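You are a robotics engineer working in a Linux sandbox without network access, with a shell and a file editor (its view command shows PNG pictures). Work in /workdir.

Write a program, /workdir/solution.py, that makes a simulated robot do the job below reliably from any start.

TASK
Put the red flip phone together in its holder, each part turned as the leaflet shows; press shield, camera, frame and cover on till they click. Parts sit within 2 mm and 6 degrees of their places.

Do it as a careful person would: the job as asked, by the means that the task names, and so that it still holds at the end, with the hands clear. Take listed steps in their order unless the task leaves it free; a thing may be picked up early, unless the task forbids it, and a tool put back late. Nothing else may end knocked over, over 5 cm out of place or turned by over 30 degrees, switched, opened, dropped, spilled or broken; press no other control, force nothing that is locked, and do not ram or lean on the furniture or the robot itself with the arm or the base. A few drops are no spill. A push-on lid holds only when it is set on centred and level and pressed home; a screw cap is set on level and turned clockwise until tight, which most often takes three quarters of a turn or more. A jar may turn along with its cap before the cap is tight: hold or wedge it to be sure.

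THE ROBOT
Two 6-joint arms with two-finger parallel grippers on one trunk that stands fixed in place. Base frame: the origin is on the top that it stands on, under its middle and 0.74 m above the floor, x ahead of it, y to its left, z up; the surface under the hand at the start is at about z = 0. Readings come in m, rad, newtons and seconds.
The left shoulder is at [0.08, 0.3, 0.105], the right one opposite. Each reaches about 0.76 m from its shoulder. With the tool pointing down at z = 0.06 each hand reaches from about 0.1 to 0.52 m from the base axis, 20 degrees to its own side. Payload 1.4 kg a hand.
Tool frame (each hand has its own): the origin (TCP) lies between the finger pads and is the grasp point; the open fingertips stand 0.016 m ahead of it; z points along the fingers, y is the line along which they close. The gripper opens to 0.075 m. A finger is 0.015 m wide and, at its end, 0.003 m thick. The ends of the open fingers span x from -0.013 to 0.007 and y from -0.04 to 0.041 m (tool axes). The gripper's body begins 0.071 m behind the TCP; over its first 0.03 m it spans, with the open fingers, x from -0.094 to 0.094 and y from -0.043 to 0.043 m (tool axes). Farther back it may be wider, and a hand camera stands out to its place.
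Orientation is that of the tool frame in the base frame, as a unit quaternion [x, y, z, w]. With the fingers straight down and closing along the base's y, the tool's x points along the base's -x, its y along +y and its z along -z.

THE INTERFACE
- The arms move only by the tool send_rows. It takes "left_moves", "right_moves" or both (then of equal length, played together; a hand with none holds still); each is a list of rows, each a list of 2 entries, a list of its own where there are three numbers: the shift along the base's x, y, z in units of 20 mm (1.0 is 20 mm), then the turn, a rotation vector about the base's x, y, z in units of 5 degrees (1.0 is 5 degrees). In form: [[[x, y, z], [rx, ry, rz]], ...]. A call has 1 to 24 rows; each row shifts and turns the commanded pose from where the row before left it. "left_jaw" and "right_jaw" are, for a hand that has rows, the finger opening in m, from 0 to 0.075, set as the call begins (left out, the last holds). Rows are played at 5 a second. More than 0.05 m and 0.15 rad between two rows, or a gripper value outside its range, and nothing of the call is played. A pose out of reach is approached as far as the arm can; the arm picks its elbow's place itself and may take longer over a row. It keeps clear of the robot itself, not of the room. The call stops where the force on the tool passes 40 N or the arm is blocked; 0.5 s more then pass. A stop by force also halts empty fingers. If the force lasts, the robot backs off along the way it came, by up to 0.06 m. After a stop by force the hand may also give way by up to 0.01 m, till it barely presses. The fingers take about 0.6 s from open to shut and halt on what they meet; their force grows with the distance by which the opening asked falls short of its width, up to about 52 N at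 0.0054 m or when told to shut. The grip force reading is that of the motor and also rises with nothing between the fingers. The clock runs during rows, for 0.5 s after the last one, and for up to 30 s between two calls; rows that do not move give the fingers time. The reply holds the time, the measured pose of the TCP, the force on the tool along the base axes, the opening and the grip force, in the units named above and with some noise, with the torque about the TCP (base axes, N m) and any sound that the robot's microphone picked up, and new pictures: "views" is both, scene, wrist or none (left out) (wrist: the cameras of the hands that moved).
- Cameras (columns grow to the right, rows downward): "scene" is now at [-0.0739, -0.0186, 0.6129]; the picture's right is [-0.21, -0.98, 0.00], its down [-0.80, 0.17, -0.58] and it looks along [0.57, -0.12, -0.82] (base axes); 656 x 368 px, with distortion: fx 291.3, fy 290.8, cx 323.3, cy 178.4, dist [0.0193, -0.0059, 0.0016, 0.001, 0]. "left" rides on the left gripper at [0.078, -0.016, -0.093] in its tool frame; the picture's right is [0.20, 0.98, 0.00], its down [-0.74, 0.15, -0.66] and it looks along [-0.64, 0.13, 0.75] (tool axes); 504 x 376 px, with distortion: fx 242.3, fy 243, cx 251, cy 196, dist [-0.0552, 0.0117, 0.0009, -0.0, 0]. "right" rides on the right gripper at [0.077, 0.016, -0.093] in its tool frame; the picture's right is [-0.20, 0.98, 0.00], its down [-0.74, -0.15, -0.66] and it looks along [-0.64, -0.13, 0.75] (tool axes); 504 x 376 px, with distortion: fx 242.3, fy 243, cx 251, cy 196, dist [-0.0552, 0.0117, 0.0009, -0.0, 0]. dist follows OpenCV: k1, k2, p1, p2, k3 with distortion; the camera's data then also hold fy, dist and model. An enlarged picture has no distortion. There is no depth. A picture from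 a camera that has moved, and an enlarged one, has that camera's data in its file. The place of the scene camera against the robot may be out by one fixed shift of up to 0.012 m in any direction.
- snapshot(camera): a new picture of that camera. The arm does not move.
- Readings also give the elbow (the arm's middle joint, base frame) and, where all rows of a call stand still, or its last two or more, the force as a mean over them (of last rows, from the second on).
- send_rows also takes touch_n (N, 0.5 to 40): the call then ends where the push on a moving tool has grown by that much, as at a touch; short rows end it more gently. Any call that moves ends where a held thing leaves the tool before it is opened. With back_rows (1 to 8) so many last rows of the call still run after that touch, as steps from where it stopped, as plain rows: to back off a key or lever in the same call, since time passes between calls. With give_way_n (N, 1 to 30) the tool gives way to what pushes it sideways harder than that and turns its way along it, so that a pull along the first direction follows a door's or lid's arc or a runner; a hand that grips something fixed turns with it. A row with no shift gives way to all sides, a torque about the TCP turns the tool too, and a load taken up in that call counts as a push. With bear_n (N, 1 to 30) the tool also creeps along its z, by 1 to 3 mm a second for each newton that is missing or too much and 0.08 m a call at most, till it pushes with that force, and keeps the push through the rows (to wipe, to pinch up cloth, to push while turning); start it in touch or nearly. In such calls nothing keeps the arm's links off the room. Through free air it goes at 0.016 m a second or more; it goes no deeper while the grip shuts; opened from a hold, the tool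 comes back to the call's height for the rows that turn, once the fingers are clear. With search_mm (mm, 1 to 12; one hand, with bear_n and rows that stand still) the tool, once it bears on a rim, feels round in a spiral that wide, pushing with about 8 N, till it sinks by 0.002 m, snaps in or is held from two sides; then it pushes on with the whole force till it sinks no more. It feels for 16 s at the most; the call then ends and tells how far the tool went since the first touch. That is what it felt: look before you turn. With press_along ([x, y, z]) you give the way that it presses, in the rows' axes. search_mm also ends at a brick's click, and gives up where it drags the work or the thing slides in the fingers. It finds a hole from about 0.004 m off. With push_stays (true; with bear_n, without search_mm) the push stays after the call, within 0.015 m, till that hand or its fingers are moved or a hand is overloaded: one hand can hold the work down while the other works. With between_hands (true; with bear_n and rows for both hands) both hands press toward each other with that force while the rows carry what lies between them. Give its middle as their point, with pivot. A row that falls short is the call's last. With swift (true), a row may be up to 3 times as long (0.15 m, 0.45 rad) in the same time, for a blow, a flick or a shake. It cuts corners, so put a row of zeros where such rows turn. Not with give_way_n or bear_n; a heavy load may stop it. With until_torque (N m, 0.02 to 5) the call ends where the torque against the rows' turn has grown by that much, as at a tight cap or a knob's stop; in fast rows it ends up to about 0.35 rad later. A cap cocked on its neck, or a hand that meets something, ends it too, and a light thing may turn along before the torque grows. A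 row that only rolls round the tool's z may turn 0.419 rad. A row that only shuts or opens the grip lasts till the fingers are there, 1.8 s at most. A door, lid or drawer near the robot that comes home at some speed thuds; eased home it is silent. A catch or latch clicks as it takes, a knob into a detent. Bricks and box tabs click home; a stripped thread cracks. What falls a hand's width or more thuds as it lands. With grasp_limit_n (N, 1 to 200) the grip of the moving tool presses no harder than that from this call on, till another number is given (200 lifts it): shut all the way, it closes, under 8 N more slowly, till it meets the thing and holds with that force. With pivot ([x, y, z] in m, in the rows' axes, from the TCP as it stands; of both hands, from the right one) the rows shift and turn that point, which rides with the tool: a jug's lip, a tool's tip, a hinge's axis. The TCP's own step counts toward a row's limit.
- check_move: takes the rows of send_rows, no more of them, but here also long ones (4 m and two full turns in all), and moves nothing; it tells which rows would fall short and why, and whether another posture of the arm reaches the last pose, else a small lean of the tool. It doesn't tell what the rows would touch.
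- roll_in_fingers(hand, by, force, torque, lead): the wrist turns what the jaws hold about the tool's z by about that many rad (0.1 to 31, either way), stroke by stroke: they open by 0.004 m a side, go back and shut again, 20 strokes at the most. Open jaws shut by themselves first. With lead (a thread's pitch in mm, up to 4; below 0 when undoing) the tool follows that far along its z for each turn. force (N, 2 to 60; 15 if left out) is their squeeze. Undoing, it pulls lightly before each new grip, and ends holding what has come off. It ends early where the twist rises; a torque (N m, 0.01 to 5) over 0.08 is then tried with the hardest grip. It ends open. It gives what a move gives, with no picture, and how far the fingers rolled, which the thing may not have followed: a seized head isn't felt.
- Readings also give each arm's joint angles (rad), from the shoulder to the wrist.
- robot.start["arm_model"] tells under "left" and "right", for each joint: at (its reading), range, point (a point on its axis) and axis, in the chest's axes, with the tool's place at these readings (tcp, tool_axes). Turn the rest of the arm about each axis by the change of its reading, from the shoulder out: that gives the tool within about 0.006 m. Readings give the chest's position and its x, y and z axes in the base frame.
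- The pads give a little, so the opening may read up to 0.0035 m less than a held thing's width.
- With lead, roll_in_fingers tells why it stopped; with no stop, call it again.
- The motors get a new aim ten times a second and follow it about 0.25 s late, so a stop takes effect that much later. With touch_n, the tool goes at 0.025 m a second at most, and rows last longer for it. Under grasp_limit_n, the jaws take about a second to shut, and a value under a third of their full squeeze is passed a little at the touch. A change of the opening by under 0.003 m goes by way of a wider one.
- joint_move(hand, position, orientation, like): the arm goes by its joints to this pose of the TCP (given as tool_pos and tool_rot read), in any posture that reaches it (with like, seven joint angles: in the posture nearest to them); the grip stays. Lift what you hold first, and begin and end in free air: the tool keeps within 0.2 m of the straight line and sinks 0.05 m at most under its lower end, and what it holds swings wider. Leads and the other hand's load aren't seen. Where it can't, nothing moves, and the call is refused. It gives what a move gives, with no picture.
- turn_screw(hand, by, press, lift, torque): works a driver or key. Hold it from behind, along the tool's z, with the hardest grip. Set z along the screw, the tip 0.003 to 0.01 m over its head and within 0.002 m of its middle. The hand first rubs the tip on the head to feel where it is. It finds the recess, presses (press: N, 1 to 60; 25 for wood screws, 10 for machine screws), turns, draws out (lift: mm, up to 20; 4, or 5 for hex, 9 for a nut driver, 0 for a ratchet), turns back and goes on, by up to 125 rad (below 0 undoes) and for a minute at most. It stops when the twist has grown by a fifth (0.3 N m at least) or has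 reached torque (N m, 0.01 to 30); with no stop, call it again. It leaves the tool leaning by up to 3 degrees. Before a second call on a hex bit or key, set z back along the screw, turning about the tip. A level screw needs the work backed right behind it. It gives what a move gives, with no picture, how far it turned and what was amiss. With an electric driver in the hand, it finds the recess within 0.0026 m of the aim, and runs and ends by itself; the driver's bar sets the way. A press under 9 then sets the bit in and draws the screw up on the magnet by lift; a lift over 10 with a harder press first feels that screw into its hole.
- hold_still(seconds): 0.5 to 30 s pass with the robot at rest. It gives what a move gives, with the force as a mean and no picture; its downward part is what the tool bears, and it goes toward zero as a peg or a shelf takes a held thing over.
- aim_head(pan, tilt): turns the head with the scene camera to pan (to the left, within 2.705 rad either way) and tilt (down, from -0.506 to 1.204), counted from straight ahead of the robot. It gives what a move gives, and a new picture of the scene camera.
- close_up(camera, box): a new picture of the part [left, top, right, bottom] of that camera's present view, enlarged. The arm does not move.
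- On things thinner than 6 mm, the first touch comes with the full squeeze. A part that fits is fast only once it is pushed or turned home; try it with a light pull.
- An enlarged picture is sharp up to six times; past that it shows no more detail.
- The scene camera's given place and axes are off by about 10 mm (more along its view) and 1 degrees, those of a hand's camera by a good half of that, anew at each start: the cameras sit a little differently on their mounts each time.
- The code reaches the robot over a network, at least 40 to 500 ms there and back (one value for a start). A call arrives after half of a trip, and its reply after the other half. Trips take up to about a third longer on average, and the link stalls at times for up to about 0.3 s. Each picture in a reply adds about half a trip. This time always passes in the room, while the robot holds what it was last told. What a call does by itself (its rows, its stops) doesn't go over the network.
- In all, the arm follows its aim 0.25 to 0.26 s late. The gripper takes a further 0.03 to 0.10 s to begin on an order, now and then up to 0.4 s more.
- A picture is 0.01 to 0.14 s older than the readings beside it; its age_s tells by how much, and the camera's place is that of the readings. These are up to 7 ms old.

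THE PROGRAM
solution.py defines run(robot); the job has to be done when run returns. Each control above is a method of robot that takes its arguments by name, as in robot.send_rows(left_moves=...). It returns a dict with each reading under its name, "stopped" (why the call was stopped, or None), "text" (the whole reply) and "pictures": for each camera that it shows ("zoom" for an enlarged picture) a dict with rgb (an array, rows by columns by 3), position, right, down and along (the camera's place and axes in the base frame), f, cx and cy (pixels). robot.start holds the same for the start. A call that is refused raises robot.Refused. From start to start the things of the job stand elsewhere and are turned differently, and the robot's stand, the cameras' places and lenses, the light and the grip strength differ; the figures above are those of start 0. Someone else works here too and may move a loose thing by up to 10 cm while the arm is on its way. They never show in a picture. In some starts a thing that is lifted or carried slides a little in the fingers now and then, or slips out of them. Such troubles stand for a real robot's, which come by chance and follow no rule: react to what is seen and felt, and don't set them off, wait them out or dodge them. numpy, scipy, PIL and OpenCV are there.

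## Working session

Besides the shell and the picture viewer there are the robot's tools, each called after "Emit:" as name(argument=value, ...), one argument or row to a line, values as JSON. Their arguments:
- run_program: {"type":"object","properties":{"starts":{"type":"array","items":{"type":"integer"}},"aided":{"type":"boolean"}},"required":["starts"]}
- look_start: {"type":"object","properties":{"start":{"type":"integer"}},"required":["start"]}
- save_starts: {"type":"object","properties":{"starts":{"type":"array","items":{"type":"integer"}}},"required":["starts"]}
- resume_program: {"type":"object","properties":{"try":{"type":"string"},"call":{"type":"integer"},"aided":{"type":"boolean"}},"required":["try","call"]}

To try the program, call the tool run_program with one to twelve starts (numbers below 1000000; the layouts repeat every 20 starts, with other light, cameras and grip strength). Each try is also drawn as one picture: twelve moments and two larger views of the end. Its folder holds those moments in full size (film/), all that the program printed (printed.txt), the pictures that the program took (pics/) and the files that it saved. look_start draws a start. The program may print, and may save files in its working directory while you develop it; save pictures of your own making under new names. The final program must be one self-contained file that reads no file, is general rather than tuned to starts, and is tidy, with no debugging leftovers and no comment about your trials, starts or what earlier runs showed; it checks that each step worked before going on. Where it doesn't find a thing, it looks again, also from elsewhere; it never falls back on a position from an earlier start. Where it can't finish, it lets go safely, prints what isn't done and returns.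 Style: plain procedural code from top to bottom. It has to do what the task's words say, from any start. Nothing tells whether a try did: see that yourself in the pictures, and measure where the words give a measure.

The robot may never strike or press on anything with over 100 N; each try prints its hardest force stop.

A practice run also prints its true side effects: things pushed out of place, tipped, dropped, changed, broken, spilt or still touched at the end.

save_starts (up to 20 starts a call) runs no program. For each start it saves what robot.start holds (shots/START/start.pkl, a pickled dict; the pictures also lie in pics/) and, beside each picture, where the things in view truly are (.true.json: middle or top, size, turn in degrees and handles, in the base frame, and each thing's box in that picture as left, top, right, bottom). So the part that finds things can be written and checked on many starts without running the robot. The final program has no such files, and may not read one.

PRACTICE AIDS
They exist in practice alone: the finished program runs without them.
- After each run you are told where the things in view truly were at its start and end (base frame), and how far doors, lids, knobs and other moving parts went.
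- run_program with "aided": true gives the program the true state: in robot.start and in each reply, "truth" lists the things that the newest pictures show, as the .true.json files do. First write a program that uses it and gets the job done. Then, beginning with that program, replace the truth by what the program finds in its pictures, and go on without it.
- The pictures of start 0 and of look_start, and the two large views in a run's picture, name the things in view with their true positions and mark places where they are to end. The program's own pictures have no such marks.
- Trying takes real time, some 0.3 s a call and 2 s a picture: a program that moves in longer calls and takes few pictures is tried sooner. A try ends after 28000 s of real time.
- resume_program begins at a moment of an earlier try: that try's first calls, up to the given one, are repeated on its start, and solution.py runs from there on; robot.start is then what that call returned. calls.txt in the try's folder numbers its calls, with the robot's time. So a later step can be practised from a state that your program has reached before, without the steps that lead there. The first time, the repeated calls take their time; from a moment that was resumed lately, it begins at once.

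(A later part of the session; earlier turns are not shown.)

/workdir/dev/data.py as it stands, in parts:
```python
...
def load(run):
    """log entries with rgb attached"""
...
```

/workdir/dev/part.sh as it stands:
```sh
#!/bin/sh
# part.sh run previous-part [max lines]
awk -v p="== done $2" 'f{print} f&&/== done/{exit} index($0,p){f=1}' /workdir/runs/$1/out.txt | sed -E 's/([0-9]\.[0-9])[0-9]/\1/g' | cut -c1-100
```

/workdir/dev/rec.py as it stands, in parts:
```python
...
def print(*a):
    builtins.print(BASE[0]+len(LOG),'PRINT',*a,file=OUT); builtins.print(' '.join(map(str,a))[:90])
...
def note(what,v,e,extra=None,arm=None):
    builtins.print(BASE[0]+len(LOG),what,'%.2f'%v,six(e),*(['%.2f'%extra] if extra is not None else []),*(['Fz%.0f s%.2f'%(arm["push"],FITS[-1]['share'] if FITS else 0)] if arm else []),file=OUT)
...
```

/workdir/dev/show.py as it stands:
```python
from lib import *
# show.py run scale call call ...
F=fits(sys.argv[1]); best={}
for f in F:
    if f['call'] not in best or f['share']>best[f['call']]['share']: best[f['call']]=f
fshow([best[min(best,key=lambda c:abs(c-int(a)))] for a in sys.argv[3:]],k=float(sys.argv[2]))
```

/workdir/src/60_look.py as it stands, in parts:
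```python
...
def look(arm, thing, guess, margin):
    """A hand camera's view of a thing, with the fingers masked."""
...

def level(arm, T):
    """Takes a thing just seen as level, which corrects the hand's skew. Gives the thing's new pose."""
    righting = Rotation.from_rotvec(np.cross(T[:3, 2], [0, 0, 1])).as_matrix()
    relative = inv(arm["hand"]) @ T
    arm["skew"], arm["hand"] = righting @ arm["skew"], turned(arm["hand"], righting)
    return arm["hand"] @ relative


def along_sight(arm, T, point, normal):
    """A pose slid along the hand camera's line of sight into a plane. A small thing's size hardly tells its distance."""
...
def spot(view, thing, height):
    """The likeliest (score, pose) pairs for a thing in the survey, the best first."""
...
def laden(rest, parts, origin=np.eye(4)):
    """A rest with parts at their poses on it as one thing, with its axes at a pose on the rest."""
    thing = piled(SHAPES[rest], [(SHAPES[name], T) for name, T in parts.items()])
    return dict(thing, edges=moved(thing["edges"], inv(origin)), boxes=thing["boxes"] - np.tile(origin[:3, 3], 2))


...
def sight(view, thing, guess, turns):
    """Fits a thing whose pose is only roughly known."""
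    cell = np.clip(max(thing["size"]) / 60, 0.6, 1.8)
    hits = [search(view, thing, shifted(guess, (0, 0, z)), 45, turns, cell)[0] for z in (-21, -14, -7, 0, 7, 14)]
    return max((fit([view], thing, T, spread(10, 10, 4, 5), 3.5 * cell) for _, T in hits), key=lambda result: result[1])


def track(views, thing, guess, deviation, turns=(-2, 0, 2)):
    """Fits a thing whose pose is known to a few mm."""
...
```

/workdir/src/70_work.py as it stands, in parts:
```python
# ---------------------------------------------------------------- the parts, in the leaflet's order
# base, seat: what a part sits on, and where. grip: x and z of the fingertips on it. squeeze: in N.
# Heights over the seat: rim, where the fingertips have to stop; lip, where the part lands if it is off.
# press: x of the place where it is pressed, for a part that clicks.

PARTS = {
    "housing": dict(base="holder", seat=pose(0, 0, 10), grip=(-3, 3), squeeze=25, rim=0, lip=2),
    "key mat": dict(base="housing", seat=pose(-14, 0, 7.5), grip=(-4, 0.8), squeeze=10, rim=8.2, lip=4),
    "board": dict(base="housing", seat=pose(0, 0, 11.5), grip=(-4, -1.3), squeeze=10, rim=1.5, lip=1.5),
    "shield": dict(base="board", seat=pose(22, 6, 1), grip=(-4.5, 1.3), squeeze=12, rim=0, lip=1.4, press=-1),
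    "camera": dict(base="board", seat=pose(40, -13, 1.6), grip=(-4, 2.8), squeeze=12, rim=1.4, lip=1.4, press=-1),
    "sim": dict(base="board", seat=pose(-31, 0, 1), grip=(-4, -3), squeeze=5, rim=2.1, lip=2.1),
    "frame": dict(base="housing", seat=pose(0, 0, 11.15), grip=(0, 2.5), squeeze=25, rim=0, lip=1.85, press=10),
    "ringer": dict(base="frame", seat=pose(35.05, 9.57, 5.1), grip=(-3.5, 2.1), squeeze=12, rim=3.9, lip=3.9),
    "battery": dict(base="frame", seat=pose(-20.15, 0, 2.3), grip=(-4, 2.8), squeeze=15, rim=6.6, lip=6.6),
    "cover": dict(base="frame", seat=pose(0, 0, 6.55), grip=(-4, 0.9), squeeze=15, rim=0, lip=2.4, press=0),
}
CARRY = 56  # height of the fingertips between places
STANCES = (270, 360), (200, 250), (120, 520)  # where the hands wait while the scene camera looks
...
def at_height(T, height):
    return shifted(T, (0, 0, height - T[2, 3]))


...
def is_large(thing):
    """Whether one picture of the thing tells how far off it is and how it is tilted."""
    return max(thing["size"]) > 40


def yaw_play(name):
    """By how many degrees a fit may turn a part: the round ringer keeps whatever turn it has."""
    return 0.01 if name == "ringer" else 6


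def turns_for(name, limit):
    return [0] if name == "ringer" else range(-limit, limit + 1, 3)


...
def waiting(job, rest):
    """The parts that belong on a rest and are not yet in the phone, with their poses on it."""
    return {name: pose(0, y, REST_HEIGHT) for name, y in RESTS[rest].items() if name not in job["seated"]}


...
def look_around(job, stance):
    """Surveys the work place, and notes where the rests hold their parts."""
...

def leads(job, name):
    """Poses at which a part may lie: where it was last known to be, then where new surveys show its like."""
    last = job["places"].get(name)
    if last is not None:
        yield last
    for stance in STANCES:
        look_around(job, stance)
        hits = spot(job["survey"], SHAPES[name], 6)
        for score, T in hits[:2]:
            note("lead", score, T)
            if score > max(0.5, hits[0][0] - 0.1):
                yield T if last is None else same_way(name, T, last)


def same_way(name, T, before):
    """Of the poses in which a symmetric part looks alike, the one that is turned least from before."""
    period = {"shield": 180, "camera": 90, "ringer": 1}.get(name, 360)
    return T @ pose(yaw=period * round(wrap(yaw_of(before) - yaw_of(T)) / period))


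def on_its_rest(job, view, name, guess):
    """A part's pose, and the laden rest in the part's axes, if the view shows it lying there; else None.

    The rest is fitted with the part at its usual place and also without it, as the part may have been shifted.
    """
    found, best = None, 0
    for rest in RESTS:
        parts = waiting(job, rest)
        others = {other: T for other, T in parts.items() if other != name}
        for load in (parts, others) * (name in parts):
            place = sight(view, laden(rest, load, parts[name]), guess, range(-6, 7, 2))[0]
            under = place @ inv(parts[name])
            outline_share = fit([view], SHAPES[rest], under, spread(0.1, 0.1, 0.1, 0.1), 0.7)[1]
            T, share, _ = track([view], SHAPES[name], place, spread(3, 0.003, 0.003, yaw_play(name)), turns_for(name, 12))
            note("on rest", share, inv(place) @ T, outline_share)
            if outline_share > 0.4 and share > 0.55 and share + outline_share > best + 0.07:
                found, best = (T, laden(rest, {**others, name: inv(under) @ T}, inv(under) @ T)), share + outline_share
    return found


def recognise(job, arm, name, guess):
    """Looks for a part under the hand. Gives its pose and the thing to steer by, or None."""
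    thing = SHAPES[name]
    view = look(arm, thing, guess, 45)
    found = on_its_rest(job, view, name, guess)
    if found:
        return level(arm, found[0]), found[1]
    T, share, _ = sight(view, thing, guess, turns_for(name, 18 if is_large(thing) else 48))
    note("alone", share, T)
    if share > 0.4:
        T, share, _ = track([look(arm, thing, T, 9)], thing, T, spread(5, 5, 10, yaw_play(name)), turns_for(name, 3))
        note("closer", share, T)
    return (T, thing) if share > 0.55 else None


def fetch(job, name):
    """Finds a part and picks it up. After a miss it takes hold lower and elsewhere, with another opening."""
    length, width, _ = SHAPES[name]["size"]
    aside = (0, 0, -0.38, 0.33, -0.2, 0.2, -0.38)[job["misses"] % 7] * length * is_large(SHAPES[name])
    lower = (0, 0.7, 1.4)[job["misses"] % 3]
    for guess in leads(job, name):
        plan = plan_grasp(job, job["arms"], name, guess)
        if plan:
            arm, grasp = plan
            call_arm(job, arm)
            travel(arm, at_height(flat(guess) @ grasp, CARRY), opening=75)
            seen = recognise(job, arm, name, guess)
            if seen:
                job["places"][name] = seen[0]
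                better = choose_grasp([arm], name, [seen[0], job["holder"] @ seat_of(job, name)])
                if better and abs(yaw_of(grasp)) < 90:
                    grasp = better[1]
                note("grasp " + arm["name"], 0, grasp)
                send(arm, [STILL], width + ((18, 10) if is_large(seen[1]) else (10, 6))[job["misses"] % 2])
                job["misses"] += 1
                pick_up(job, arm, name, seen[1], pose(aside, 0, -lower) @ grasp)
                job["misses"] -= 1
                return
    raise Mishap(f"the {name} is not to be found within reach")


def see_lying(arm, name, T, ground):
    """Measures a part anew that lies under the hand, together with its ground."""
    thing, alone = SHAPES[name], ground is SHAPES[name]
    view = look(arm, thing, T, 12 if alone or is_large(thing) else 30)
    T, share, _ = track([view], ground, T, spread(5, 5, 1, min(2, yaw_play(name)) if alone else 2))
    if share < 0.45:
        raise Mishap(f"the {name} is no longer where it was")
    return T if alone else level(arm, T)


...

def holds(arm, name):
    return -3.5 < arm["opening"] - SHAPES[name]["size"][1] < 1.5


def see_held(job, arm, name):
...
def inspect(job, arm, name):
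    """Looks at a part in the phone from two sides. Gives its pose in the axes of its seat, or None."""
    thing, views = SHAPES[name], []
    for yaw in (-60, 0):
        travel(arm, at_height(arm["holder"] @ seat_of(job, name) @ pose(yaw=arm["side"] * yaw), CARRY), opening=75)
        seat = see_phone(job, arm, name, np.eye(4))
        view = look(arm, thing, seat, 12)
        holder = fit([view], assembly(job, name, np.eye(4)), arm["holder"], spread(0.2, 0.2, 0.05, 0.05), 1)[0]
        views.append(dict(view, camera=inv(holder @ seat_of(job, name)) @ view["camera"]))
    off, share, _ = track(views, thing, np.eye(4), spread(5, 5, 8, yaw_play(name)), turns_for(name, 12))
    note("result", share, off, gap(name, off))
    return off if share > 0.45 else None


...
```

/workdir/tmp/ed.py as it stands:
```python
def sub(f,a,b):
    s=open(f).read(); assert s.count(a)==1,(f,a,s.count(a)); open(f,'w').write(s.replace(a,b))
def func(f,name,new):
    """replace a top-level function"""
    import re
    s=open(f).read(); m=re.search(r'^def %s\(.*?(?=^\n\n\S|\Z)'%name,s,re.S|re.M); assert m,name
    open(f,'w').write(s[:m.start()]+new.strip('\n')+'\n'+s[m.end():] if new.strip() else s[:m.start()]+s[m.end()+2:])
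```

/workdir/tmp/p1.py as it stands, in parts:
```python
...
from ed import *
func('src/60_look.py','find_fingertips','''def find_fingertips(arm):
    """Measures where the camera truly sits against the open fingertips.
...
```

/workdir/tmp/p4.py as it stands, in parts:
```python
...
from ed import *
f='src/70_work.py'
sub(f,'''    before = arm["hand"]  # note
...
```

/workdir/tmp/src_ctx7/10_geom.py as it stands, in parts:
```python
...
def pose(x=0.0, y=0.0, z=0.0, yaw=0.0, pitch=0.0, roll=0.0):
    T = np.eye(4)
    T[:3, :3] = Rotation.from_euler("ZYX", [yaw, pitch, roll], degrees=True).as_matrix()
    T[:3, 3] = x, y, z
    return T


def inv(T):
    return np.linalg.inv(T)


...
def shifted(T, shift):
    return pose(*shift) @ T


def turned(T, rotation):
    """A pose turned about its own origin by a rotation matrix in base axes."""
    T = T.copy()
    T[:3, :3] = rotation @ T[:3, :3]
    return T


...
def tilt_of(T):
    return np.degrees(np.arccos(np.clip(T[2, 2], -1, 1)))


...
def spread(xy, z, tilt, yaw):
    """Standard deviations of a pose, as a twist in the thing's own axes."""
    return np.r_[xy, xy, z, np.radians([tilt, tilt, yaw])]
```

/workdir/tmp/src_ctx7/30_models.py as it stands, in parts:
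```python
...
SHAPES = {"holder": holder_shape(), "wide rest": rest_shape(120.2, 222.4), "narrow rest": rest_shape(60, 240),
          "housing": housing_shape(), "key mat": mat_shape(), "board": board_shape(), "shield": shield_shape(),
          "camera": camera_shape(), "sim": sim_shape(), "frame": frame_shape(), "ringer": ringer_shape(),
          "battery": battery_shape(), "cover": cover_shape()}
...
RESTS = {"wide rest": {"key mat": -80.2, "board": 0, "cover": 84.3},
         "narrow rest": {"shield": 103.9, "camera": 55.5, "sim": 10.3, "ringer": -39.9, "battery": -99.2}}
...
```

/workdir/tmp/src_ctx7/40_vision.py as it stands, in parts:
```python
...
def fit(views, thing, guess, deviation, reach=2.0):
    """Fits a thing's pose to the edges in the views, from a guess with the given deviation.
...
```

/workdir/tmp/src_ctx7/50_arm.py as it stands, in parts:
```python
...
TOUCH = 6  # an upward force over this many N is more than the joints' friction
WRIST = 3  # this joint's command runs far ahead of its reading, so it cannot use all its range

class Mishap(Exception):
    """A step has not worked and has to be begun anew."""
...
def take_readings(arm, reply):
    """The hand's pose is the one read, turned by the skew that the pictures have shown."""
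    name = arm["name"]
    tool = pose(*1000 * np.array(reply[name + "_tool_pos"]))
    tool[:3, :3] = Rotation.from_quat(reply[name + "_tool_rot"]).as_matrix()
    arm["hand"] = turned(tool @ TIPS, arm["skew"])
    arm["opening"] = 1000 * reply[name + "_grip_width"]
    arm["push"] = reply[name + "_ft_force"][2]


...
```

```bash
cd /workdir && cp -r src tmp/src_ctx8 && cat dev/rec.py dev/states.py build.sh && cat tmp/ed.py && cat src/10_geom.py
```

```text
# ======== development only
import pickle, time, traceback, builtins
np.set_printoptions(precision=2,suppress=True,linewidth=200)
LOG=[]; TAG=['']; FITS=[]; NZ=[0]; OUT=open('out.txt','w',buffering=1); BASE=[0]
def print(*a):
    builtins.print(BASE[0]+len(LOG),'PRINT',*a,file=OUT); builtins.print(' '.join(map(str,a))[:90])
class Rec:
    def __init__(s,r): s.r=r; s.start=r.start; s.Refused=r.Refused; s.last=r.start; s.truth={t['name']:t for t in r.start.get('truth',[])}
    def __getattr__(s,name):
        def f(**k):
            r=getattr(s.r,name)(**k)
            if 'left_tool_pos' in r: s.last=r
            for t in r.get('truth',[]): s.truth[t['name']]=t
            d={a:b for a,b in r.items() if a!='pictures'}
            if 'zoom' in r.get('pictures',{}): r['pictures']['zoom']['n']=NZ[0]; NZ[0]+=1
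            d['pictures']={c:{a:b for a,b in p.items() if a!='rgb'} for c,p in r.get('pictures',{}).items()}
            d['call']=name; d['args']=k; d['tag']=TAG[0]; LOG.append(d)
            ex=[l for l in r['text'].split('\n') if not l.startswith(('left_','right_','chest','head','clock','pictures')) and 'joints allow' not in l and 'of its own' not in l]
            if ex and name!='check_move': builtins.print(BASE[0]+len(LOG),'   !',name,ex,file=OUT)
            return r
        return f
_as_view=as_view
def as_view(p): return dict(_as_view(p),n=p.get('n',-1))
_fit=fit; THINGS={}
def fit(views,thing,guess,deviation,reach=2.0):
    r=_fit(views,thing,guess,deviation,reach)
    key=(len(LOG),thing['size'])
    f=dict(call=BASE[0]+len(LOG),key=key,tag=TAG[0],views=[dict(n=v['n'],camera=v['camera'],hidden=cv2.imencode('.png',v['hidden'])[1]) for v in views],thing=dict(thing,edges=thing['edges'].astype(np.float32)),guess=guess,dev=deviation,reach=reach,T=r[0],share=r[1],info=r[2])
    if FITS and FITS[-1]['key']==key:
        if r[1]>FITS[-1]['share']: FITS[-1]=f
    else: FITS.append(f)
    return r
_survey=survey; NS=[0]
def survey(robot):
    v=_survey(robot); cv2.imwrite('survey%d.jpg'%NS[0],v['image'][:,:,::-1].astype(np.uint8),[1,96]); pickle.dump({k:x for k,x in v.items() if k not in('image','hidden')},open('survey%d.pkl'%NS[0],'wb')); NS[0]+=1; return v
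def six(T):
    t=to_twist(T) if np.ndim(T)==2 else T
    return '[%.2f %.2f %.2f | %.2f %.2f %.2f]'%(*t[:3],*np.degrees(t[3:]))
def save(): pickle.dump(LOG,open('log.pkl','wb')); pickle.dump(FITS,open('fits.pkl','wb'))
def note(what,v,e,extra=None,arm=None):
    builtins.print(BASE[0]+len(LOG),what,'%.2f'%v,six(e),*(['%.2f'%extra] if extra is not None else []),*(['Fz%.0f s%.2f'%(arm["push"],FITS[-1]['share'] if FITS else 0)] if arm else []),file=OUT)
LONG={'housing':'flip phone housing','key mat':'key mat','board':'circuit board','sim':'sim card','ringer':'ringer','battery':'flat battery','shield':'shield can','camera':'camera module','frame':'middle frame','cover':'battery cover'}
def tr(robot,name):
    t=robot.truth.get(LONG[name]); builtins.print(BASE[0]+len(LOG),'== done',name,'wall %d'%(time.time()-T0),'cpu %d'%time.process_time(),'sim',robot.last.get('clock'),*([t['centre'],t['yaw'],t['tilt'],t['foot_top_z']] if t else []),file=OUT)
T0=time.time()
def dump(job,name):
    j=dict(job,robot=None,arms=[dict(a,robot=None) for a in job['arms']],arm=job['arm']['name']); 
    j['survey']=dict(j['survey'],image=cv2.imencode('.jpg',j['survey']['image'].astype(np.uint8))[1],hidden=None)
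    for a in j['arms']: a['lens']=dict(a['lens'],rgb=a['lens']['rgb'].shape)
    pickle.dump((j,name,BASE[0]+len(LOG)),open('state_%d.pkl'%(BASE[0]+len(LOG)),'wb'))
def undump(robot):
    import base64,zlib
    r=robot.r.hold_still(seconds=0.5); blob=zlib.decompress(base64.b64decode(STATES[min(STATES,key=lambda t:abs(t+1-r['clock']))]))
    j,name,BASE[0]=pickle.loads(blob); j['robot']=robot
    im=cv2.imdecode(j['survey']['image'],1); j['survey'].update(image=im.astype(np.float32),hidden=np.zeros(im.shape[:2],np.uint8))
    for a in j['arms']:
        a['robot']=robot; take_readings(a,r); a['lens']['rgb']=np.zeros(a['lens']['rgb'],np.uint8)
    j['arm']=j['arms'][j['arm']=='right']; BASE[0]+=1
    return j
_advance=advance
def advance(job,name):
    dump(job,name); _advance(job,name)
STATES=None; LAST=None
import sys,pickle,base64,zlib,glob,numpy as np,cv2
S={}
for a in sys.argv[1:]:
    run,call=a.split(':'); run=glob.glob('/workdir/runs/'+run+'*')[0]; call=int(call)
    j,name,n=pickle.load(open('%s/state_%d.pkl'%(run,call),'rb'))
    if name not in('housing','frame'): j['survey']['image']=cv2.imencode('.jpg',np.zeros((8,8,3),np.uint8))[1]
    t=[float(l.split()[1]) for l in open(run+'/calls.txt') if l.split()[0]==str(call)][0]
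    S[t]=base64.b64encode(zlib.compress(pickle.dumps((j,name,n)))).decode(); print(a,name,'held' if j['held'] is not None else '',t)
open('/workdir/tmp/states.py','w').write('STATES=%r\n'%S)
#!/bin/sh
# ./build.sh [dev files...]  -> solution.py
cd /workdir; cat src/*.py "$@" > solution.py; python3 -m py_compile solution.py
def sub(f,a,b):
    s=open(f).read(); assert s.count(a)==1,(f,a,s.count(a)); open(f,'w').write(s.replace(a,b))
def func(f,name,new):
    """replace a top-level function"""
    import re
    s=open(f).read(); m=re.search(r'^def %s\(.*?(?=^\n\n\S|\Z)'%name,s,re.S|re.M); assert m,name
    open(f,'w').write(s[:m.start()]+new.strip('\n')+'\n'+s[m.end():] if new.strip() else s[:m.start()]+s[m.end()+2:])
import re

import cv2
import numpy as np
from scipy.spatial.transform import Rotation

# ---------------------------------------------------------------- geometry
# Poses are 4x4 matrices. Lengths are in mm; angles are in degrees, joints and twists in rad.


def pose(x=0.0, y=0.0, z=0.0, yaw=0.0, pitch=0.0, roll=0.0):
    T = np.eye(4)
    T[:3, :3] = Rotation.from_euler("ZYX", [yaw, pitch, roll], degrees=True).as_matrix()
    T[:3, 3] = x, y, z
    return T


def inv(T):
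    return np.linalg.inv(T)


def apply(T, points):
    return np.asarray(points, float) @ T[:3, :3].T + T[:3, 3]


def shifted(T, shift):
    return pose(*shift) @ T


def turned(T, rotation):
    """A pose turned about its own origin by a rotation matrix in base axes."""
    T = T.copy()
    T[:3, :3] = rotation @ T[:3, :3]
    return T


def from_twist(twist):
    T = np.eye(4)
    T[:3, :3] = Rotation.from_rotvec(twist[3:]).as_matrix()
    T[:3, 3] = twist[:3]
    return T


def to_twist(T):
    return np.r_[T[:3, 3], Rotation.from_matrix(T[:3, :3]).as_rotvec()]


def step_between(A, B):
    """Shift and rotation vector, in base axes, that lead from pose A to pose B."""
    return np.r_[B[:3, 3] - A[:3, 3], Rotation.from_matrix(B[:3, :3] @ A[:3, :3].T).as_rotvec()]


def yaw_of(T):
    return np.degrees(np.arctan2(-T[0, 1], T[1, 1]))


def tilt_of(T):
    return np.degrees(np.arccos(np.clip(T[2, 2], -1, 1)))


def wrap(angle):
    return (angle + 180) % 360 - 180


def spread(xy, z, tilt, yaw):
    """Standard deviations of a pose, as a twist in the thing's own axes."""
    return np.r_[xy, xy, z, np.radians([tilt, tilt, yaw])]
```

```bash
cd /workdir/dev && cat > x12.py <<'EOF'
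import sys,glob,pickle,numpy as np
from scipy.spatial.transform import Rotation as R
for r in sys.argv[1:]:
  for d in sorted(glob.glob('/workdir/runs/%s_*'%r),key=lambda d:int(d.split('start')[-1])):
    S=[];Z=[];H=[]
    for f in sorted(glob.glob(d+'/state_*.pkl'),key=lambda f:int(f.split('_')[-1][:-4])):
        j,name,n=pickle.load(open(f,'rb'))
        a=j['arms'][j['arm']=='right']
        S.append((np.degrees(R.from_matrix(a['skew']).magnitude()),name[:3],n))
        H.append(a['holder'][2,3])
        if j['held'] is not None and name not in('housing','frame'): Z.append(j['places'][name][2,3])
    S.sort(reverse=True)
    print(d.split('/')[-1],'skew med %.1f'%S[len(S)//2][0],' '.join('%.1f %s %d'%s for s in S[:2]),'| z',np.round(Z).astype(int),'| holder %.0f..%.0f'%(min(H),max(H)))
EOF
python3 x12.py 034 037
```

```text
034_start60 skew med 1.3 2.1 shi 156 2.1 sim 252 | z [13 12 14 13 12 12 12 13] | holder 1..5
034_start61 skew med 2.0 2.3 key 70 2.3 bat 505 | z [14 13 16 15 14 13 12 14] | holder 2..6
034_start64 skew med 2.3 3.6 boa 123 3.6 shi 192 | z [14 13 17 15] | holder 2..5
034_start65 skew med 1.5 2.4 key 64 2.4 shi 167 | z [14 13 13 13 13 13 13 13  7 13] | holder 1..5
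034_start66 skew med 1.3 2.3 boa 154 2.2 rin 437 | z [13 13 12 16 13 13 11 12 13] | holder 0..4
034_start67 skew med 1.3 2.3 key 130 2.2 rin 455 | z [14 13 15 14 25 13 14 13 13] | holder 2..6
034_start68 skew med 2.0 2.6 bat 607 2.5 rin 506 | z [14 14 17 16 16 25 25 15 16 16 16 16 13] | holder 1..7
034_start71 skew med 3.1 3.7 rin 426 3.6 cam 229 | z [13 13 17 17 14 16 13 13] | holder 2..9
034_start72 skew med 1.8 3.4 bat 515 3.0 rin 470 | z [13 13 15 14 13 13 12 13] | holder 1..6
034_start75 skew med 1.5 3.2 boa 146 3.0 shi 216 | z [14 14 20 15 15 14 15 15 14 14] | holder 0..6
034_start78 skew med 3.1 3.8 rin 446 3.5 bat 452 | z [12 12 16 15 14 14 13 13] | holder -0..7
034_start79 skew med 0.9 2.0 rin 495 1.8 sim 313 | z [14 14 13 13 12 12 12 14] | holder 0..4
037_start90 skew med 3.2 3.9 shi 207 3.9 boa 140 | z [16 15 14 13 13 12 12 15] | holder 1..6
037_start91 skew med 2.2 19.2 cov 782 3.8 bat 747 | z [13 13  5 13 16 15 14 15 31 13 10 13] | holder 2..8
037_start92 skew med 1.4 2.9 bat 499 2.8 rin 441 | z [13 12 14 14 13 12 12 13] | holder 1..5
037_start93 skew med 2.1 3.1 hou 79 3.1 hou 60 | z [13 12 16 16 14 24 16 15 13] | holder 1..7
037_start94 skew med 2.2 5.0 cam 213 4.9 hou 66 | z [15 15 22 17 15 16 16 16 16 16 16 16 16 16 16 16 16] | holder -1..8
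037_start95 skew med 2.4 3.4 cov 624 3.4 boa 163 | z [14 13 20 16 22 15 15 15 13 14] | holder 0..6
037_start96 skew med 0.9 3.2 rin 632 2.6 key 170 | z [14 14 15 15 13 14 13 14 14 30] | holder 1..5
037_start97 skew med 1.5 4.2 boa 128 4.1 key 99 | z [14 13 17 16 14 15 14 13] | holder 1..6
037_start98 skew med 2.7 8.2 sim 366 3.3 hou 84 | z [12 12 16 15 14] | holder -1..7
037_start99 skew med 0.6 2.0 rin 412 1.8 cov 509 | z [15 14 13 13 12 12 12 15] | holder 0..5
037_start103 skew med 4.5 34.0 bat 553 32.6 bat 680 | z [13 13 17 16 15 14 14 14] | holder 2..7
037_start104 skew med 2.4 3.2 key 185 3.1 shi 266 | z [13 13 13 17 15 13 15 13 13] | holder 2..7
```

```bash
cd /workdir/dev && sh part.sh 037_start91 battery | head -24; sh part.sh 037_start103 ringer | head -10; python3 show.py 037_start103 0.7 488 490 494; cp ../tmp/a.png ../tmp/b.png; python3 show.py 037_start91 0.7 768 772 778; python3 -c "
import cv2,numpy as np
a,b=[cv2.imread('/workdir/tmp/%s.png'%k) for k in 'ab']; w=max(a.shape[1],b.shape[1]); p=lambda x:np.pad(x,((0,0),(0,w-x.shape[1]),(0,0))); cv2.imwrite('/workdir/tmp/a.png',np.vstack([p(a),p(b)]))"
```

```text
757 on rest 0.9 [-0.0 -0.0 0.0 | -0.0 -0.0 -0.1] 0.5
757 on rest 0.8 [0.7 -4.4 0.0 | 0.0 0.0 -0.0] 0.8
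757 grasp left 0.0 [-4.0 0.0 0.9 | 0.0 -4.0 0.0]
758 pick 11.9 [14.1 26.8 -32.5 | 0.6 -0.5 0.6] Fz0 s0.8
760 pick 11.9 [-1.5 -1.6 0.0 | -2.9 -1.5 -0.5] Fz2 s0.8
762 pick 11.9 [-0.3 -0.3 1.2 | -2.9 -1.3 -0.1] Fz2 s0.6
764 pick 11.9 [-0.8 0.2 1.4 | -2.7 -1.8 -0.2] Fz2 s0.6
766 pick 11.9 [-0.6 1.2 0.3 | -2.4 -1.5 -0.3] Fz2 s0.6
768 pick 11.9 [0.1 1.2 0.2 | -2.8 -1.4 0.0] Fz2 s0.5
770 pick 11.9 [0.5 1.0 -0.9 | -3.1 -1.7 -0.2] Fz2 s0.5
772 pick 11.9 [0.1 1.6 -1.5 | -1.7 -1.1 -0.0] Fz2 s0.5
772 pick 1.8 [0.1 1.6 -11.6 | -1.7 -1.1 -0.0] Fz2 s0.5
774 pick 1.8 [1.1 -2.2 -2.0 | -0.9 -0.5 -0.0] Fz2 s0.5
776 pick 1.8 [0.6 -1.6 -1.4 | -0.6 0.1 -0.0] Fz2 s0.5
778 pick 1.8 [-0.4 -0.8 -0.2 | -0.4 -0.3 0.1] Fz3 s0.5
779 shut 48.3 [-3.9 1.2 0.2 | 0.4 -3.5 -0.0] -1.7 Fz2 s0.5
779 PRINT cover: the fingers have not shut on the cover
784 on rest 1.0 [-0.0 0.0 0.0 | -0.0 -0.0 -0.0] 0.8
784 on rest 0.3 [-1.3 0.1 0.0 | 0.0 -0.0 0.2] 0.6
784 grasp left 0.0 [-4.0 0.0 0.9 | 0.0 -4.0 0.0]
785 pick 11.2 [-0.2 -3.4 -33.0 | 17.7 6.7 0.4] Fz-1 s0.3
787 pick 11.2 [0.5 -0.3 -1.1 | 0.4 -0.3 0.8] Fz2 s1.0
787 pick 1.1 [0.5 -0.3 -11.2 | 0.4 -0.3 0.8] Fz2 s1.0
789 pick 1.1 [0.5 -0.3 0.2 | 0.0 -0.3 0.6] Fz3 s0.9
483 on rest 0.9 [0.0 -0.0 -0.0 | 0.0 0.0 -0.0] 0.6
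483 on rest 0.7 [3.2 2.1 -0.0 | -0.0 0.0 -0.0] 0.9
483 grasp right 0.0 [-4.0 0.0 2.8 | 0.0 -4.0 0.0]
484 pick 15.5 [2.2 19.7 -38.8 | -1.3 -7.8 -0.0] Fz-0 s0.7
486 pick 15.5 [8.7 3.5 -3.4 | -4.4 -3.1 -1.4] Fz2 s0.5
488 pick 15.5 [-0.6 0.1 1.3 | 1.1 -0.0 0.4] Fz2 s0.5
488 pick 3.7 [-0.6 0.1 -10.4 | 1.1 -0.0 0.4] Fz2 s0.5
490 pick 3.7 [-4.0 -0.7 7.0 | 0.7 6.5 0.4] Fz2 s0.6
492 pick 3.7 [-7.3 0.0 1.9 | 0.5 3.3 0.2] Fz3 s0.7
494 pick 3.7 [0.0 -0.5 0.6 | 0.2 0.0 -0.0] Fz2 s0.7
```

View /workdir/tmp/a.png

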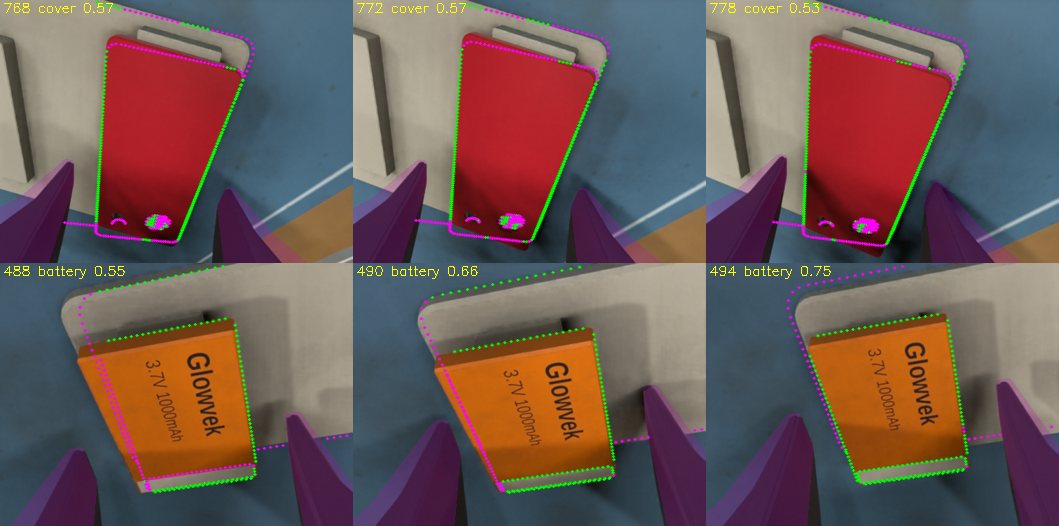

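```bash
cd /workdir/dev && cat > x13.py <<'EOF'
import sys,glob,re,numpy as np
num=lambda l:[float(x) for x in re.findall(r'-?\d+\.\d+',l)]
names=['hou','key','boa','shi','cam','sim','fra','rin','bat','cov']
R={}
for r in sys.argv[1:]:
  for d in sorted(glob.glob('/workdir/runs/%s_*'%r),key=lambda d:int(d.split('start')[-1])):
    k=0; L=open(d+'/out.txt').read().split('\n'); seen=set()
    for i,l in enumerate(L):
        if '== done' in l: k+=1
        if ' on rest ' in l and k not in seen and ' on rest ' in L[i+1]:
            seen.add(k); a,b=num(l),num(L[i+1]); win=b[0]+b[7]>a[0]+a[7]+0.07
            R.setdefault(k,[]).append('%s:%.2f/%.2f %s'%(d.split('start')[-1],a[0],a[7],'*%.2f/%.2f(%.1f,%.1f)'%(b[0],b[7],b[1],b[2]) if win else ''))
for k in sorted(R): print(names[k],' '.join(R[k]))
EOF
python3 x13.py 037; grep -n "on rest" -B1 -A3 ../runs/036_start89*/out.txt | head -20; ls ../runs | grep 036
```

```text
key 90:1.00/0.92  91:1.00/0.96  92:1.00/0.93  93:1.00/0.84  94:1.00/0.96  95:0.99/0.94  96:1.00/0.94  97:1.00/0.88  98:1.00/0.89  99:0.98/0.90  103:1.00/0.90  104:1.00/0.88 
boa 90:0.87/0.71  91:0.89/0.76  92:0.88/0.67  93:0.88/0.58  94:0.88/0.72  95:0.88/0.73  96:0.85/0.67  97:0.91/0.68  98:0.85/0.66  99:0.85/0.72  103:0.90/0.75  104:0.89/0.69 
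shi 90:1.00/1.00  91:1.00/1.00  92:1.00/1.00  93:0.99/1.00  94:1.00/1.00  95:1.00/1.00  96:0.99/1.00  97:0.99/0.99  98:0.98/1.00  99:1.00/1.00  103:1.00/1.00  104:1.00/0.99 
cam 90:1.00/1.00  91:1.00/1.00  92:1.00/0.99  93:1.00/1.00  94:1.00/1.00  95:1.00/1.00  96:1.00/1.00  97:1.00/1.00  98:1.00/1.00  99:1.00/1.00  103:1.00/1.00  104:1.00/1.00 
sim 90:1.00/0.98  91:1.00/0.92  92:1.00/0.96  93:1.00/1.00  94:1.00/0.99  95:1.00/0.95  96:1.00/0.99  97:1.00/0.94  98:1.00/0.99  99:1.00/0.91  103:1.00/0.98  104:0.99/0.95 
rin 90:1.00/0.86  91:0.99/0.69  92:1.00/0.75  93:1.00/0.88  94:0.99/0.82  95:0.92/0.79  96:1.00/0.79  97:1.00/0.77  98:0.98/0.82  99:0.96/0.68  103:1.00/0.80  104:1.00/0.80 
bat 90:0.99/0.84  91:0.99/0.73  92:1.00/0.76  93:1.00/0.80 *1.00/0.99(0.1,1.1) 95:0.99/0.70  96:1.00/0.65  97:1.00/0.74  99:0.99/0.58  103:0.99/0.60 *0.77/0.98(3.2,2.1) 104:1.00/0.81 
cov 90:1.00/0.48  91:0.99/0.58 *0.88/0.81(0.8,-4.5) 92:1.00/0.58 *0.88/0.85(0.6,-2.9) 93:1.00/0.31 *0.62/0.79(-3.5,-0.3) 95:0.95/0.57 *0.85/0.81(0.7,-3.1) 96:1.00/0.46  97:1.00/0.56 *0.88/0.84(0.8,-3.8) 99:0.86/0.62 *0.85/0.81(-0.1,-4.9) 104:1.00/0.56 *0.89/0.81(0.4,-2.4)
036_start81
036_start84
036_start86
036_start87grep: ../runs/036_start89*/out.txt: No such file or directory
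```

```bash
cd /workdir/dev && cat > x14.py <<'EOF'
import sys,glob,pickle
for r in sys.argv[1:]:
  for d in sorted(glob.glob('/workdir/runs/%s_*'%r),key=lambda d:int(d.split('start')[-1])):
    if 'thing left' not in open(d+'/out.txt').read(): continue
    L=pickle.load(open(d+'/log.pkl','rb'))
    for i,l in enumerate(L):
        if l.get('stopped') and 'left the tool' in l['stopped']:
            h='left' if 'left hand' in l['stopped'] else 'right'
            M=[(k+1,m) for k,m in enumerate(L) if i-5<=k<=i+4 and h+'_grip_width' in m]
            print(d[-3:],l['tag'],' '.join('%s%d:w%.1f F%.0f t%.1f'%('*' if k==i+1 else '',k,1000*m[h+'_grip_width'],m[h+'_finger_force'],m['clock']-l['clock']) for k,m in M))
print(l['text'][:0]); 
EOF
python3 x14.py 034 037; grep -h "thing left" ../runs/037_start103/out.txt | head -1
```

```text
t65 battery 501:w51.7 F0 t-8.2 503:w33.4 F12 t-5.1 504:w33.1 F13 t-3.0 *506:w34.0 F0 t0.0 507:w30.8 F0 t1.5 508:w28.8 F0 t4.3 509:w28.8 F0 t5.3 510:w39.8 F0 t6.9
t66 key mat 77:w41.3 F14 t-4.4 78:w38.6 F0 t-2.2 *81:w38.6 F0 t0.0 82:w38.4 F0 t3.1 83:w38.4 F0 t4.4 84:w47.8 F0 t5.8 85:w74.9 F0 t9.0
t68 battery 601:w33.3 F10 t-3.6 *604:w34.5 F0 t0.0 605:w30.1 F0 t1.8 606:w39.8 F0 t3.2 607:w39.8 F0 t5.1 608:w74.8 F0 t8.6
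t91 key mat 93:w60.0 F0 t-8.2 95:w41.3 F12 t-4.7 96:w41.3 F13 t-2.7 *98:w42.2 F0 t0.0 99:w39.0 F0 t1.5 100:w36.3 F0 t3.7 101:w36.3 F0 t4.7 102:w48.3 F0 t6.3
t91 battery 697:w52.2 F0 t-9.0 699:w33.3 F15 t-5.7 700:w33.3 F15 t-3.7 *702:w33.6 F0 t0.0 703:w29.0 F0 t1.5 704:w39.8 F0 t2.5 705:w74.9 F0 t3.6
t95 ringer 453:w37.6 F0 t-8.3 455:w37.6 F0 t-5.0 457:w19.0 F12 t-1.4 *458:w19.8 F0 t0.0 459:w19.8 F0 t1.5 460:w19.4 F0 t4.1 461:w14.8 F0 t8.8 462:w14.8 F0 t9.8
t96 cover 686:w70.0 F0 t-10.8 688:w51.5 F12 t-7.4 689:w51.5 F12 t-5.4 *691:w52.1 F0 t0.0 692:w52.1 F0 t1.5 693:w47.9 F0 t2.6 694:w47.9 F0 t3.6 695:w57.7 F0 t4.6
103 camera 229:w9.9 F28 t-4.5 230:w8.5 F0 t-2.3 *233:w6.4 F0 t0.0 234:w6.4 F0 t2.6 235:w6.4 F0 t3.9 236:w17.4 F0 t5.6 237:w75.0 F0 t8.9
103 battery 493:w52.8 F0 t-9.0 495:w33.3 F15 t-5.1 496:w33.3 F14 t-2.7 *498:w33.4 F0 t0.0 499:w30.6 F0 t2.2 500:w29.1 F0 t5.8 501:w29.1 F0 t7.1 502:w40.2 F0 t8.7
104 key mat 101:w41.1 F14 t-5.2 103:w41.1 F14 t-2.2 *106:w42.0 F0 t0.0 107:w38.9 F0 t1.6 108:w38.9 F0 t3.8 109:w38.9 F0 t5.3

233    ! send_rows ['stopped in row 1 (right hand): the held thing left the tool; the commanded pose is now the measured one']
```

```bash
cd /workdir/dev && cat > x15.py <<'EOF'
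import sys,glob,pickle,numpy as np
R={}
for r in sys.argv[1:]:
  for d in sorted(glob.glob('/workdir/runs/%s_*'%r)):
    L=pickle.load(open(d+'/log.pkl','rb'))
    for l in open(d+'/out.txt'):
        w=l.split()
        if len(w)>2 and w[1]=='raw' and float(w[2])>0.55:
            i=int(w[0])-1
            while 'left_grip_width' not in L[i]: i-=1
            h='left' if 'left_moves' in L[i]['args'] else 'right'
            R.setdefault(L[i]['tag'],[]).append(L[i][h+'_finger_force'])
            if 'grasp_limit_n' in L[i-1]['args']: R.setdefault(L[i]['tag']+' shut',[]).append(L[i-1][h+'_finger_force'])
for k,v in R.items(): print(k,len(v),np.sort(v)[:5],np.median(v),max(v))
EOF
python3 x15.py 034 037
```

```text
housing 116 [20.4 20.5 20.5 20.5 20.6] 22.4 25.7
housing shut 28 [20.8 20.9 21.  21.  21.3] 22.700000000000003 25.0
key mat 193 [6.6 6.9 7.  7.1 7.1] 12.1 14.5
key mat shut 25 [7.2 8.5 9.3 9.5 9.9] 12.4 14.6
board 225 [5.8 5.8 5.8 6.  6. ] 11.2 14.7
board shut 24 [6.  6.4 6.5 7.  7.4] 11.15 14.5
shield 145 [7.9 8.1 8.2 8.2 8.3] 12.7 16.4
shield shut 24 [ 8.2  9.3  9.4  9.9 10.7] 12.45 15.6
camera 189 [7.1 7.1 7.2 7.4 7.6] 13.1 30.6
camera shut 26 [ 8.   8.2 11.5 11.9 12.1] 14.45 30.8
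sim 241 [2.9 3.1 3.2 3.3 3.3] 6.0 9.2
sim shut 24 [3.2 3.4 3.6 3.7 4. ] 6.6 8.7
frame 125 [20.3 20.3 20.5 20.6 20.6] 21.8 26.6
frame shut 30 [20.4 20.5 20.7 20.8 20.8] 22.1 26.4
ringer 219 [6.8 6.8 6.8 6.9 7. ] 11.2 15.4
ringer shut 23 [6.8 7.3 7.3 7.9 8.6] 11.1 15.6
battery 155 [9.5 9.6 9.7 9.8 9.8] 13.1 16.3
battery shut 23 [ 9.8 10.2 10.5 11.1 11.2] 13.2 16.1
cover 129 [9.1 9.2 9.2 9.3 9.5] 14.5 17.0
cover shut 21 [ 9.8  9.9 10.  10.2 10.9] 13.1 16.4
```

```bash
cd /workdir && cat > tmp/e81.py <<'EOF'
import sys; sys.path.insert(0,'/workdir/tmp')
from ed import *
W,A,L='src/70_work.py','src/50_arm.py','src/60_look.py'
s=open(W).read()
a,b=s.index('# base, seat:'),s.index('CARRY = 56')
s=s[:a]+'''# base, seat: what a part sits on, and where. grip: x and z of the fingertips on it. squeeze: in N.
# Heights over the seat: rim, where the fingertips have to stop; lip, where the part lands if it is off.
# press: x of the place where it is pressed, for a part that clicks.

PARTS = {
    "housing": dict(base="holder", seat=pose(0, 0, 10), grip=(-3, 3), squeeze=25, rim=0, lip=2),
    "key mat": dict(base="housing", seat=pose(-14, 0, 7.5), grip=(-4, -1.5), squeeze=10, rim=8.2, lip=4),
    "board": dict(base="housing", seat=pose(0, 0, 11.5), grip=(-4, -3.2), squeeze=10, rim=1.5, lip=1.5),
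    "shield": dict(base="board", seat=pose(22, 6, 1), grip=(-4, -0.8), squeeze=12, rim=0, lip=1.4, press=-1),
    "camera": dict(base="board", seat=pose(40, -13, 1.6), grip=(-3.2, 0.4), squeeze=12, rim=1.4, lip=1.4, press=-1),
    "sim": dict(base="board", seat=pose(-31, 0, 1), grip=(-4, -3), squeeze=5, rim=2.1, lip=2.1),
    "frame": dict(base="housing", seat=pose(0, 0, 11.15), grip=(0, 2.5), squeeze=25, rim=0, lip=1.85, press=10),
    "ringer": dict(base="frame", seat=pose(35.05, 9.57, 5.1), grip=(-2.5, -0.8), squeeze=12, rim=3.9, lip=3.9),
    "battery": dict(base="frame", seat=pose(-20.15, 0, 2.3), grip=(-4, 0.5), squeeze=15, rim=6.6, lip=6.6),
    "cover": dict(base="frame", seat=pose(0, 0, 6.55), grip=(-4, -1.2), squeeze=15, rim=0, lip=2.4, press=0),
}
'''+s[b:]
open(W,'w').write(s)
sub(A,'''    arm["push"] = reply[name + "_ft_force"][2]
''','''    arm["push"], arm["squeeze"] = reply[name + "_ft_force"][2], reply[name + "_finger_force"]
''')
func(W,'holds','''
def holds(arm, name):
    return arm["squeeze"] > 1 and -3.5 < arm["opening"] - SHAPES[name]["size"][1] < 1.5
''')
sub(W,'''def turns_for(name, limit):''','''def chance_share(name):
    """The share of a part's edges that may agree with something else by chance."""
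    return {"housing": 0.4, "frame": 0.4, "ringer": 0.42, "camera": 0.55, "sim": 0.55}.get(name, 0.5)


def on_table(T):
    """Whether a pose is at a height at which a part can lie."""
    return -10 < T[2, 3] < 42


def turns_for(name, limit):''')
func(L,'level','''
def level(arm, T):
    """Takes a thing just seen as level, which corrects the hand's skew. Gives the thing's new pose."""
    skew = (Rotation.from_rotvec(np.cross(T[:3, 2], [0, 0, 1])) * Rotation.from_matrix(arm["skew"])).as_rotvec()
    skew = Rotation.from_rotvec(skew / max(1, np.degrees(np.linalg.norm(skew)) / MOST_SKEW)).as_matrix()
    relative = inv(arm["hand"]) @ T
    arm["skew"], arm["hand"] = skew, turned(arm["hand"], skew @ arm["skew"].T)
    return arm["hand"] @ relative
''')
sub(A,'''WRIST = 3 ''','''MOST_SKEW = 9  # degrees by which the hand may be turned from where it is read
WRIST = 3 ''')
func(W,'leads','''
def leads(job, name):
    """Poses at which a part may lie.

    First where it was last known to be, unless grasps there keep failing; then where new surveys show its like,
    and along the way on which it was lost.
    """
    last = job["places"].get(name)
    known = [] if last is None else [at_height(last, np.clip(last[2, 3], 0, 30))]
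    doubted = job["misses"] % 5 == 4
    yield from known * (not doubted)
    for stance in STANCES:
        look_around(job, stance)
        hits = spot(job["survey"], SHAPES[name], 6)
        for score, T in hits[:2]:
            note("lead", score, T)
            if score > max(0.5, hits[0][0] - 0.1):
                yield T if last is None else same_way(name, T, last)
        yield from (job["trail"] + known * doubted) * (stance == STANCES[0])
''')
func(W,'on_its_rest','''
def on_its_rest(job, view, name, guess):
    """A part's pose, and the laden rest in the part's axes, if the view shows it lying there; else None.

    The rest is fitted with the part at its usual place; also without it, if it is small and may have been shifted.
    """
    found, best = None, 0
    for rest in RESTS:
        parts = waiting(job, rest)
        others = {other: T for other, T in parts.items() if other != name}
        for load in ([parts] if is_large(SHAPES[name]) else [parts, others]) * (name in parts):
            place = sight(view, laden(rest, load, parts[name]), guess, range(-6, 7, 2))[0]
            under = place @ inv(parts[name])
            outline_share = fit([view], SHAPES[rest], under, spread(0.1, 0.1, 0.1, 0.1), 0.7)[1]
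            T, share, _ = track([view], SHAPES[name], place, spread(3, 0.003, 0.003, yaw_play(name)), turns_for(name, 12))
            note("on rest", share, inv(place) @ T, outline_share)
            if outline_share > 0.25 and share > 0.78 and tilt_of(T) < MOST_SKEW and share + outline_share > best + 0.15:
                found, best = (T, laden(rest, {**others, name: inv(under) @ T}, inv(under) @ T)), share + outline_share
    return found
''')
func(W,'recognise','''
def recognise(job, arm, name, guess):
    """Looks for a part under the hand. Gives its pose and the thing to steer by, or None."""
    thing = SHAPES[name]
    view = look(arm, thing, guess, 45)
    found = None if job["lifted"] else on_its_rest(job, view, name, guess)
    if found:
        return level(arm, found[0]), found[1]
    T, share, _ = sight(view, thing, guess, turns_for(name, 18 if is_large(thing) else 48))
    note("alone", share, T)
    if share > 0.4:
        T, share, _ = track([look(arm, thing, T, 9)], thing, T, spread(5, 5, 10, yaw_play(name)), turns_for(name, 3))
        note("closer", share, T)
    return (T, thing) if share > chance_share(name) + 0.17 and on_table(T) else None
''')
sub(W,'''    """Finds a part and picks it up. After a miss it takes hold lower and elsewhere, with another opening."""
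    length, width, _ = SHAPES[name]["size"]
    aside = (0, 0, -0.38, 0.33, -0.2, 0.2, -0.38)[job["misses"] % 7] * length * is_large(SHAPES[name])
''','''    """Finds a part and picks it up. After misses it takes hold lower and elsewhere, with another opening."""
    length, width, _ = SHAPES[name]["size"]
    aside = (0, -1, 0.85, -0.5, 0.45)[job["misses"] // 2 % 5] * (0.28 * length + 10) * is_large(SHAPES[name])
''')
sub(W,'''    if share < 0.45:
        raise Mishap(f"the {name} is no longer where it was")''','''    if share < 0.45 or not on_table(T):
        raise Mishap(f"the {name} is no longer where it was")''')
sub(W,'return off if share > 0.45 else None','return off if share > chance_share(name) else None')
EOF
python3 tmp/e81.py && sed -n '/^def see_held/,/^def free_places/p' src/70_work.py
```

```text
def see_held(job, arm, name):
    """Measures how the part sits in the hand. It may have slid or swung in the fingers.

    The phone's edges mislead a free fit of a small part, so over the phone it may only slide along the fingers.
    """
    thing, guess = SHAPES[name], arm["hand"] @ job["held"]
    guided = job["offers"] > 0 and not is_large(thing)
    free = spread(2, 3, 6, yaw_play(name))
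    for margin, swings, deviation, enough in ((7, [0], spread(0.1, 3, 0.5, 0.1) if guided else free, 0.55),
                                              (22, [0, -15, 15, -30, 30], free, 0.45)):
        if not holds(arm, name):
            break
        view = look(arm, thing, guess, margin)
        T, share, _ = max((track([view], thing, arm["hand"] @ pose(pitch=swing) @ job["held"], deviation,
                                 turns_for(name, 0 if guided else 3)) for swing in swings), key=lambda result: result[1])
        if guided:
            T = along_sight(arm, T, guess[:3, 3], arm["hand"][:3, 0])
        note("raw", share, inv(T) @ arm["hand"], arm["opening"])
        if share > enough:
            job["held"] = inv(arm["hand"]) @ T
            return
    raise Mishap(f"the {name} is not in the hand as it was")


def free_places(job, name):
```

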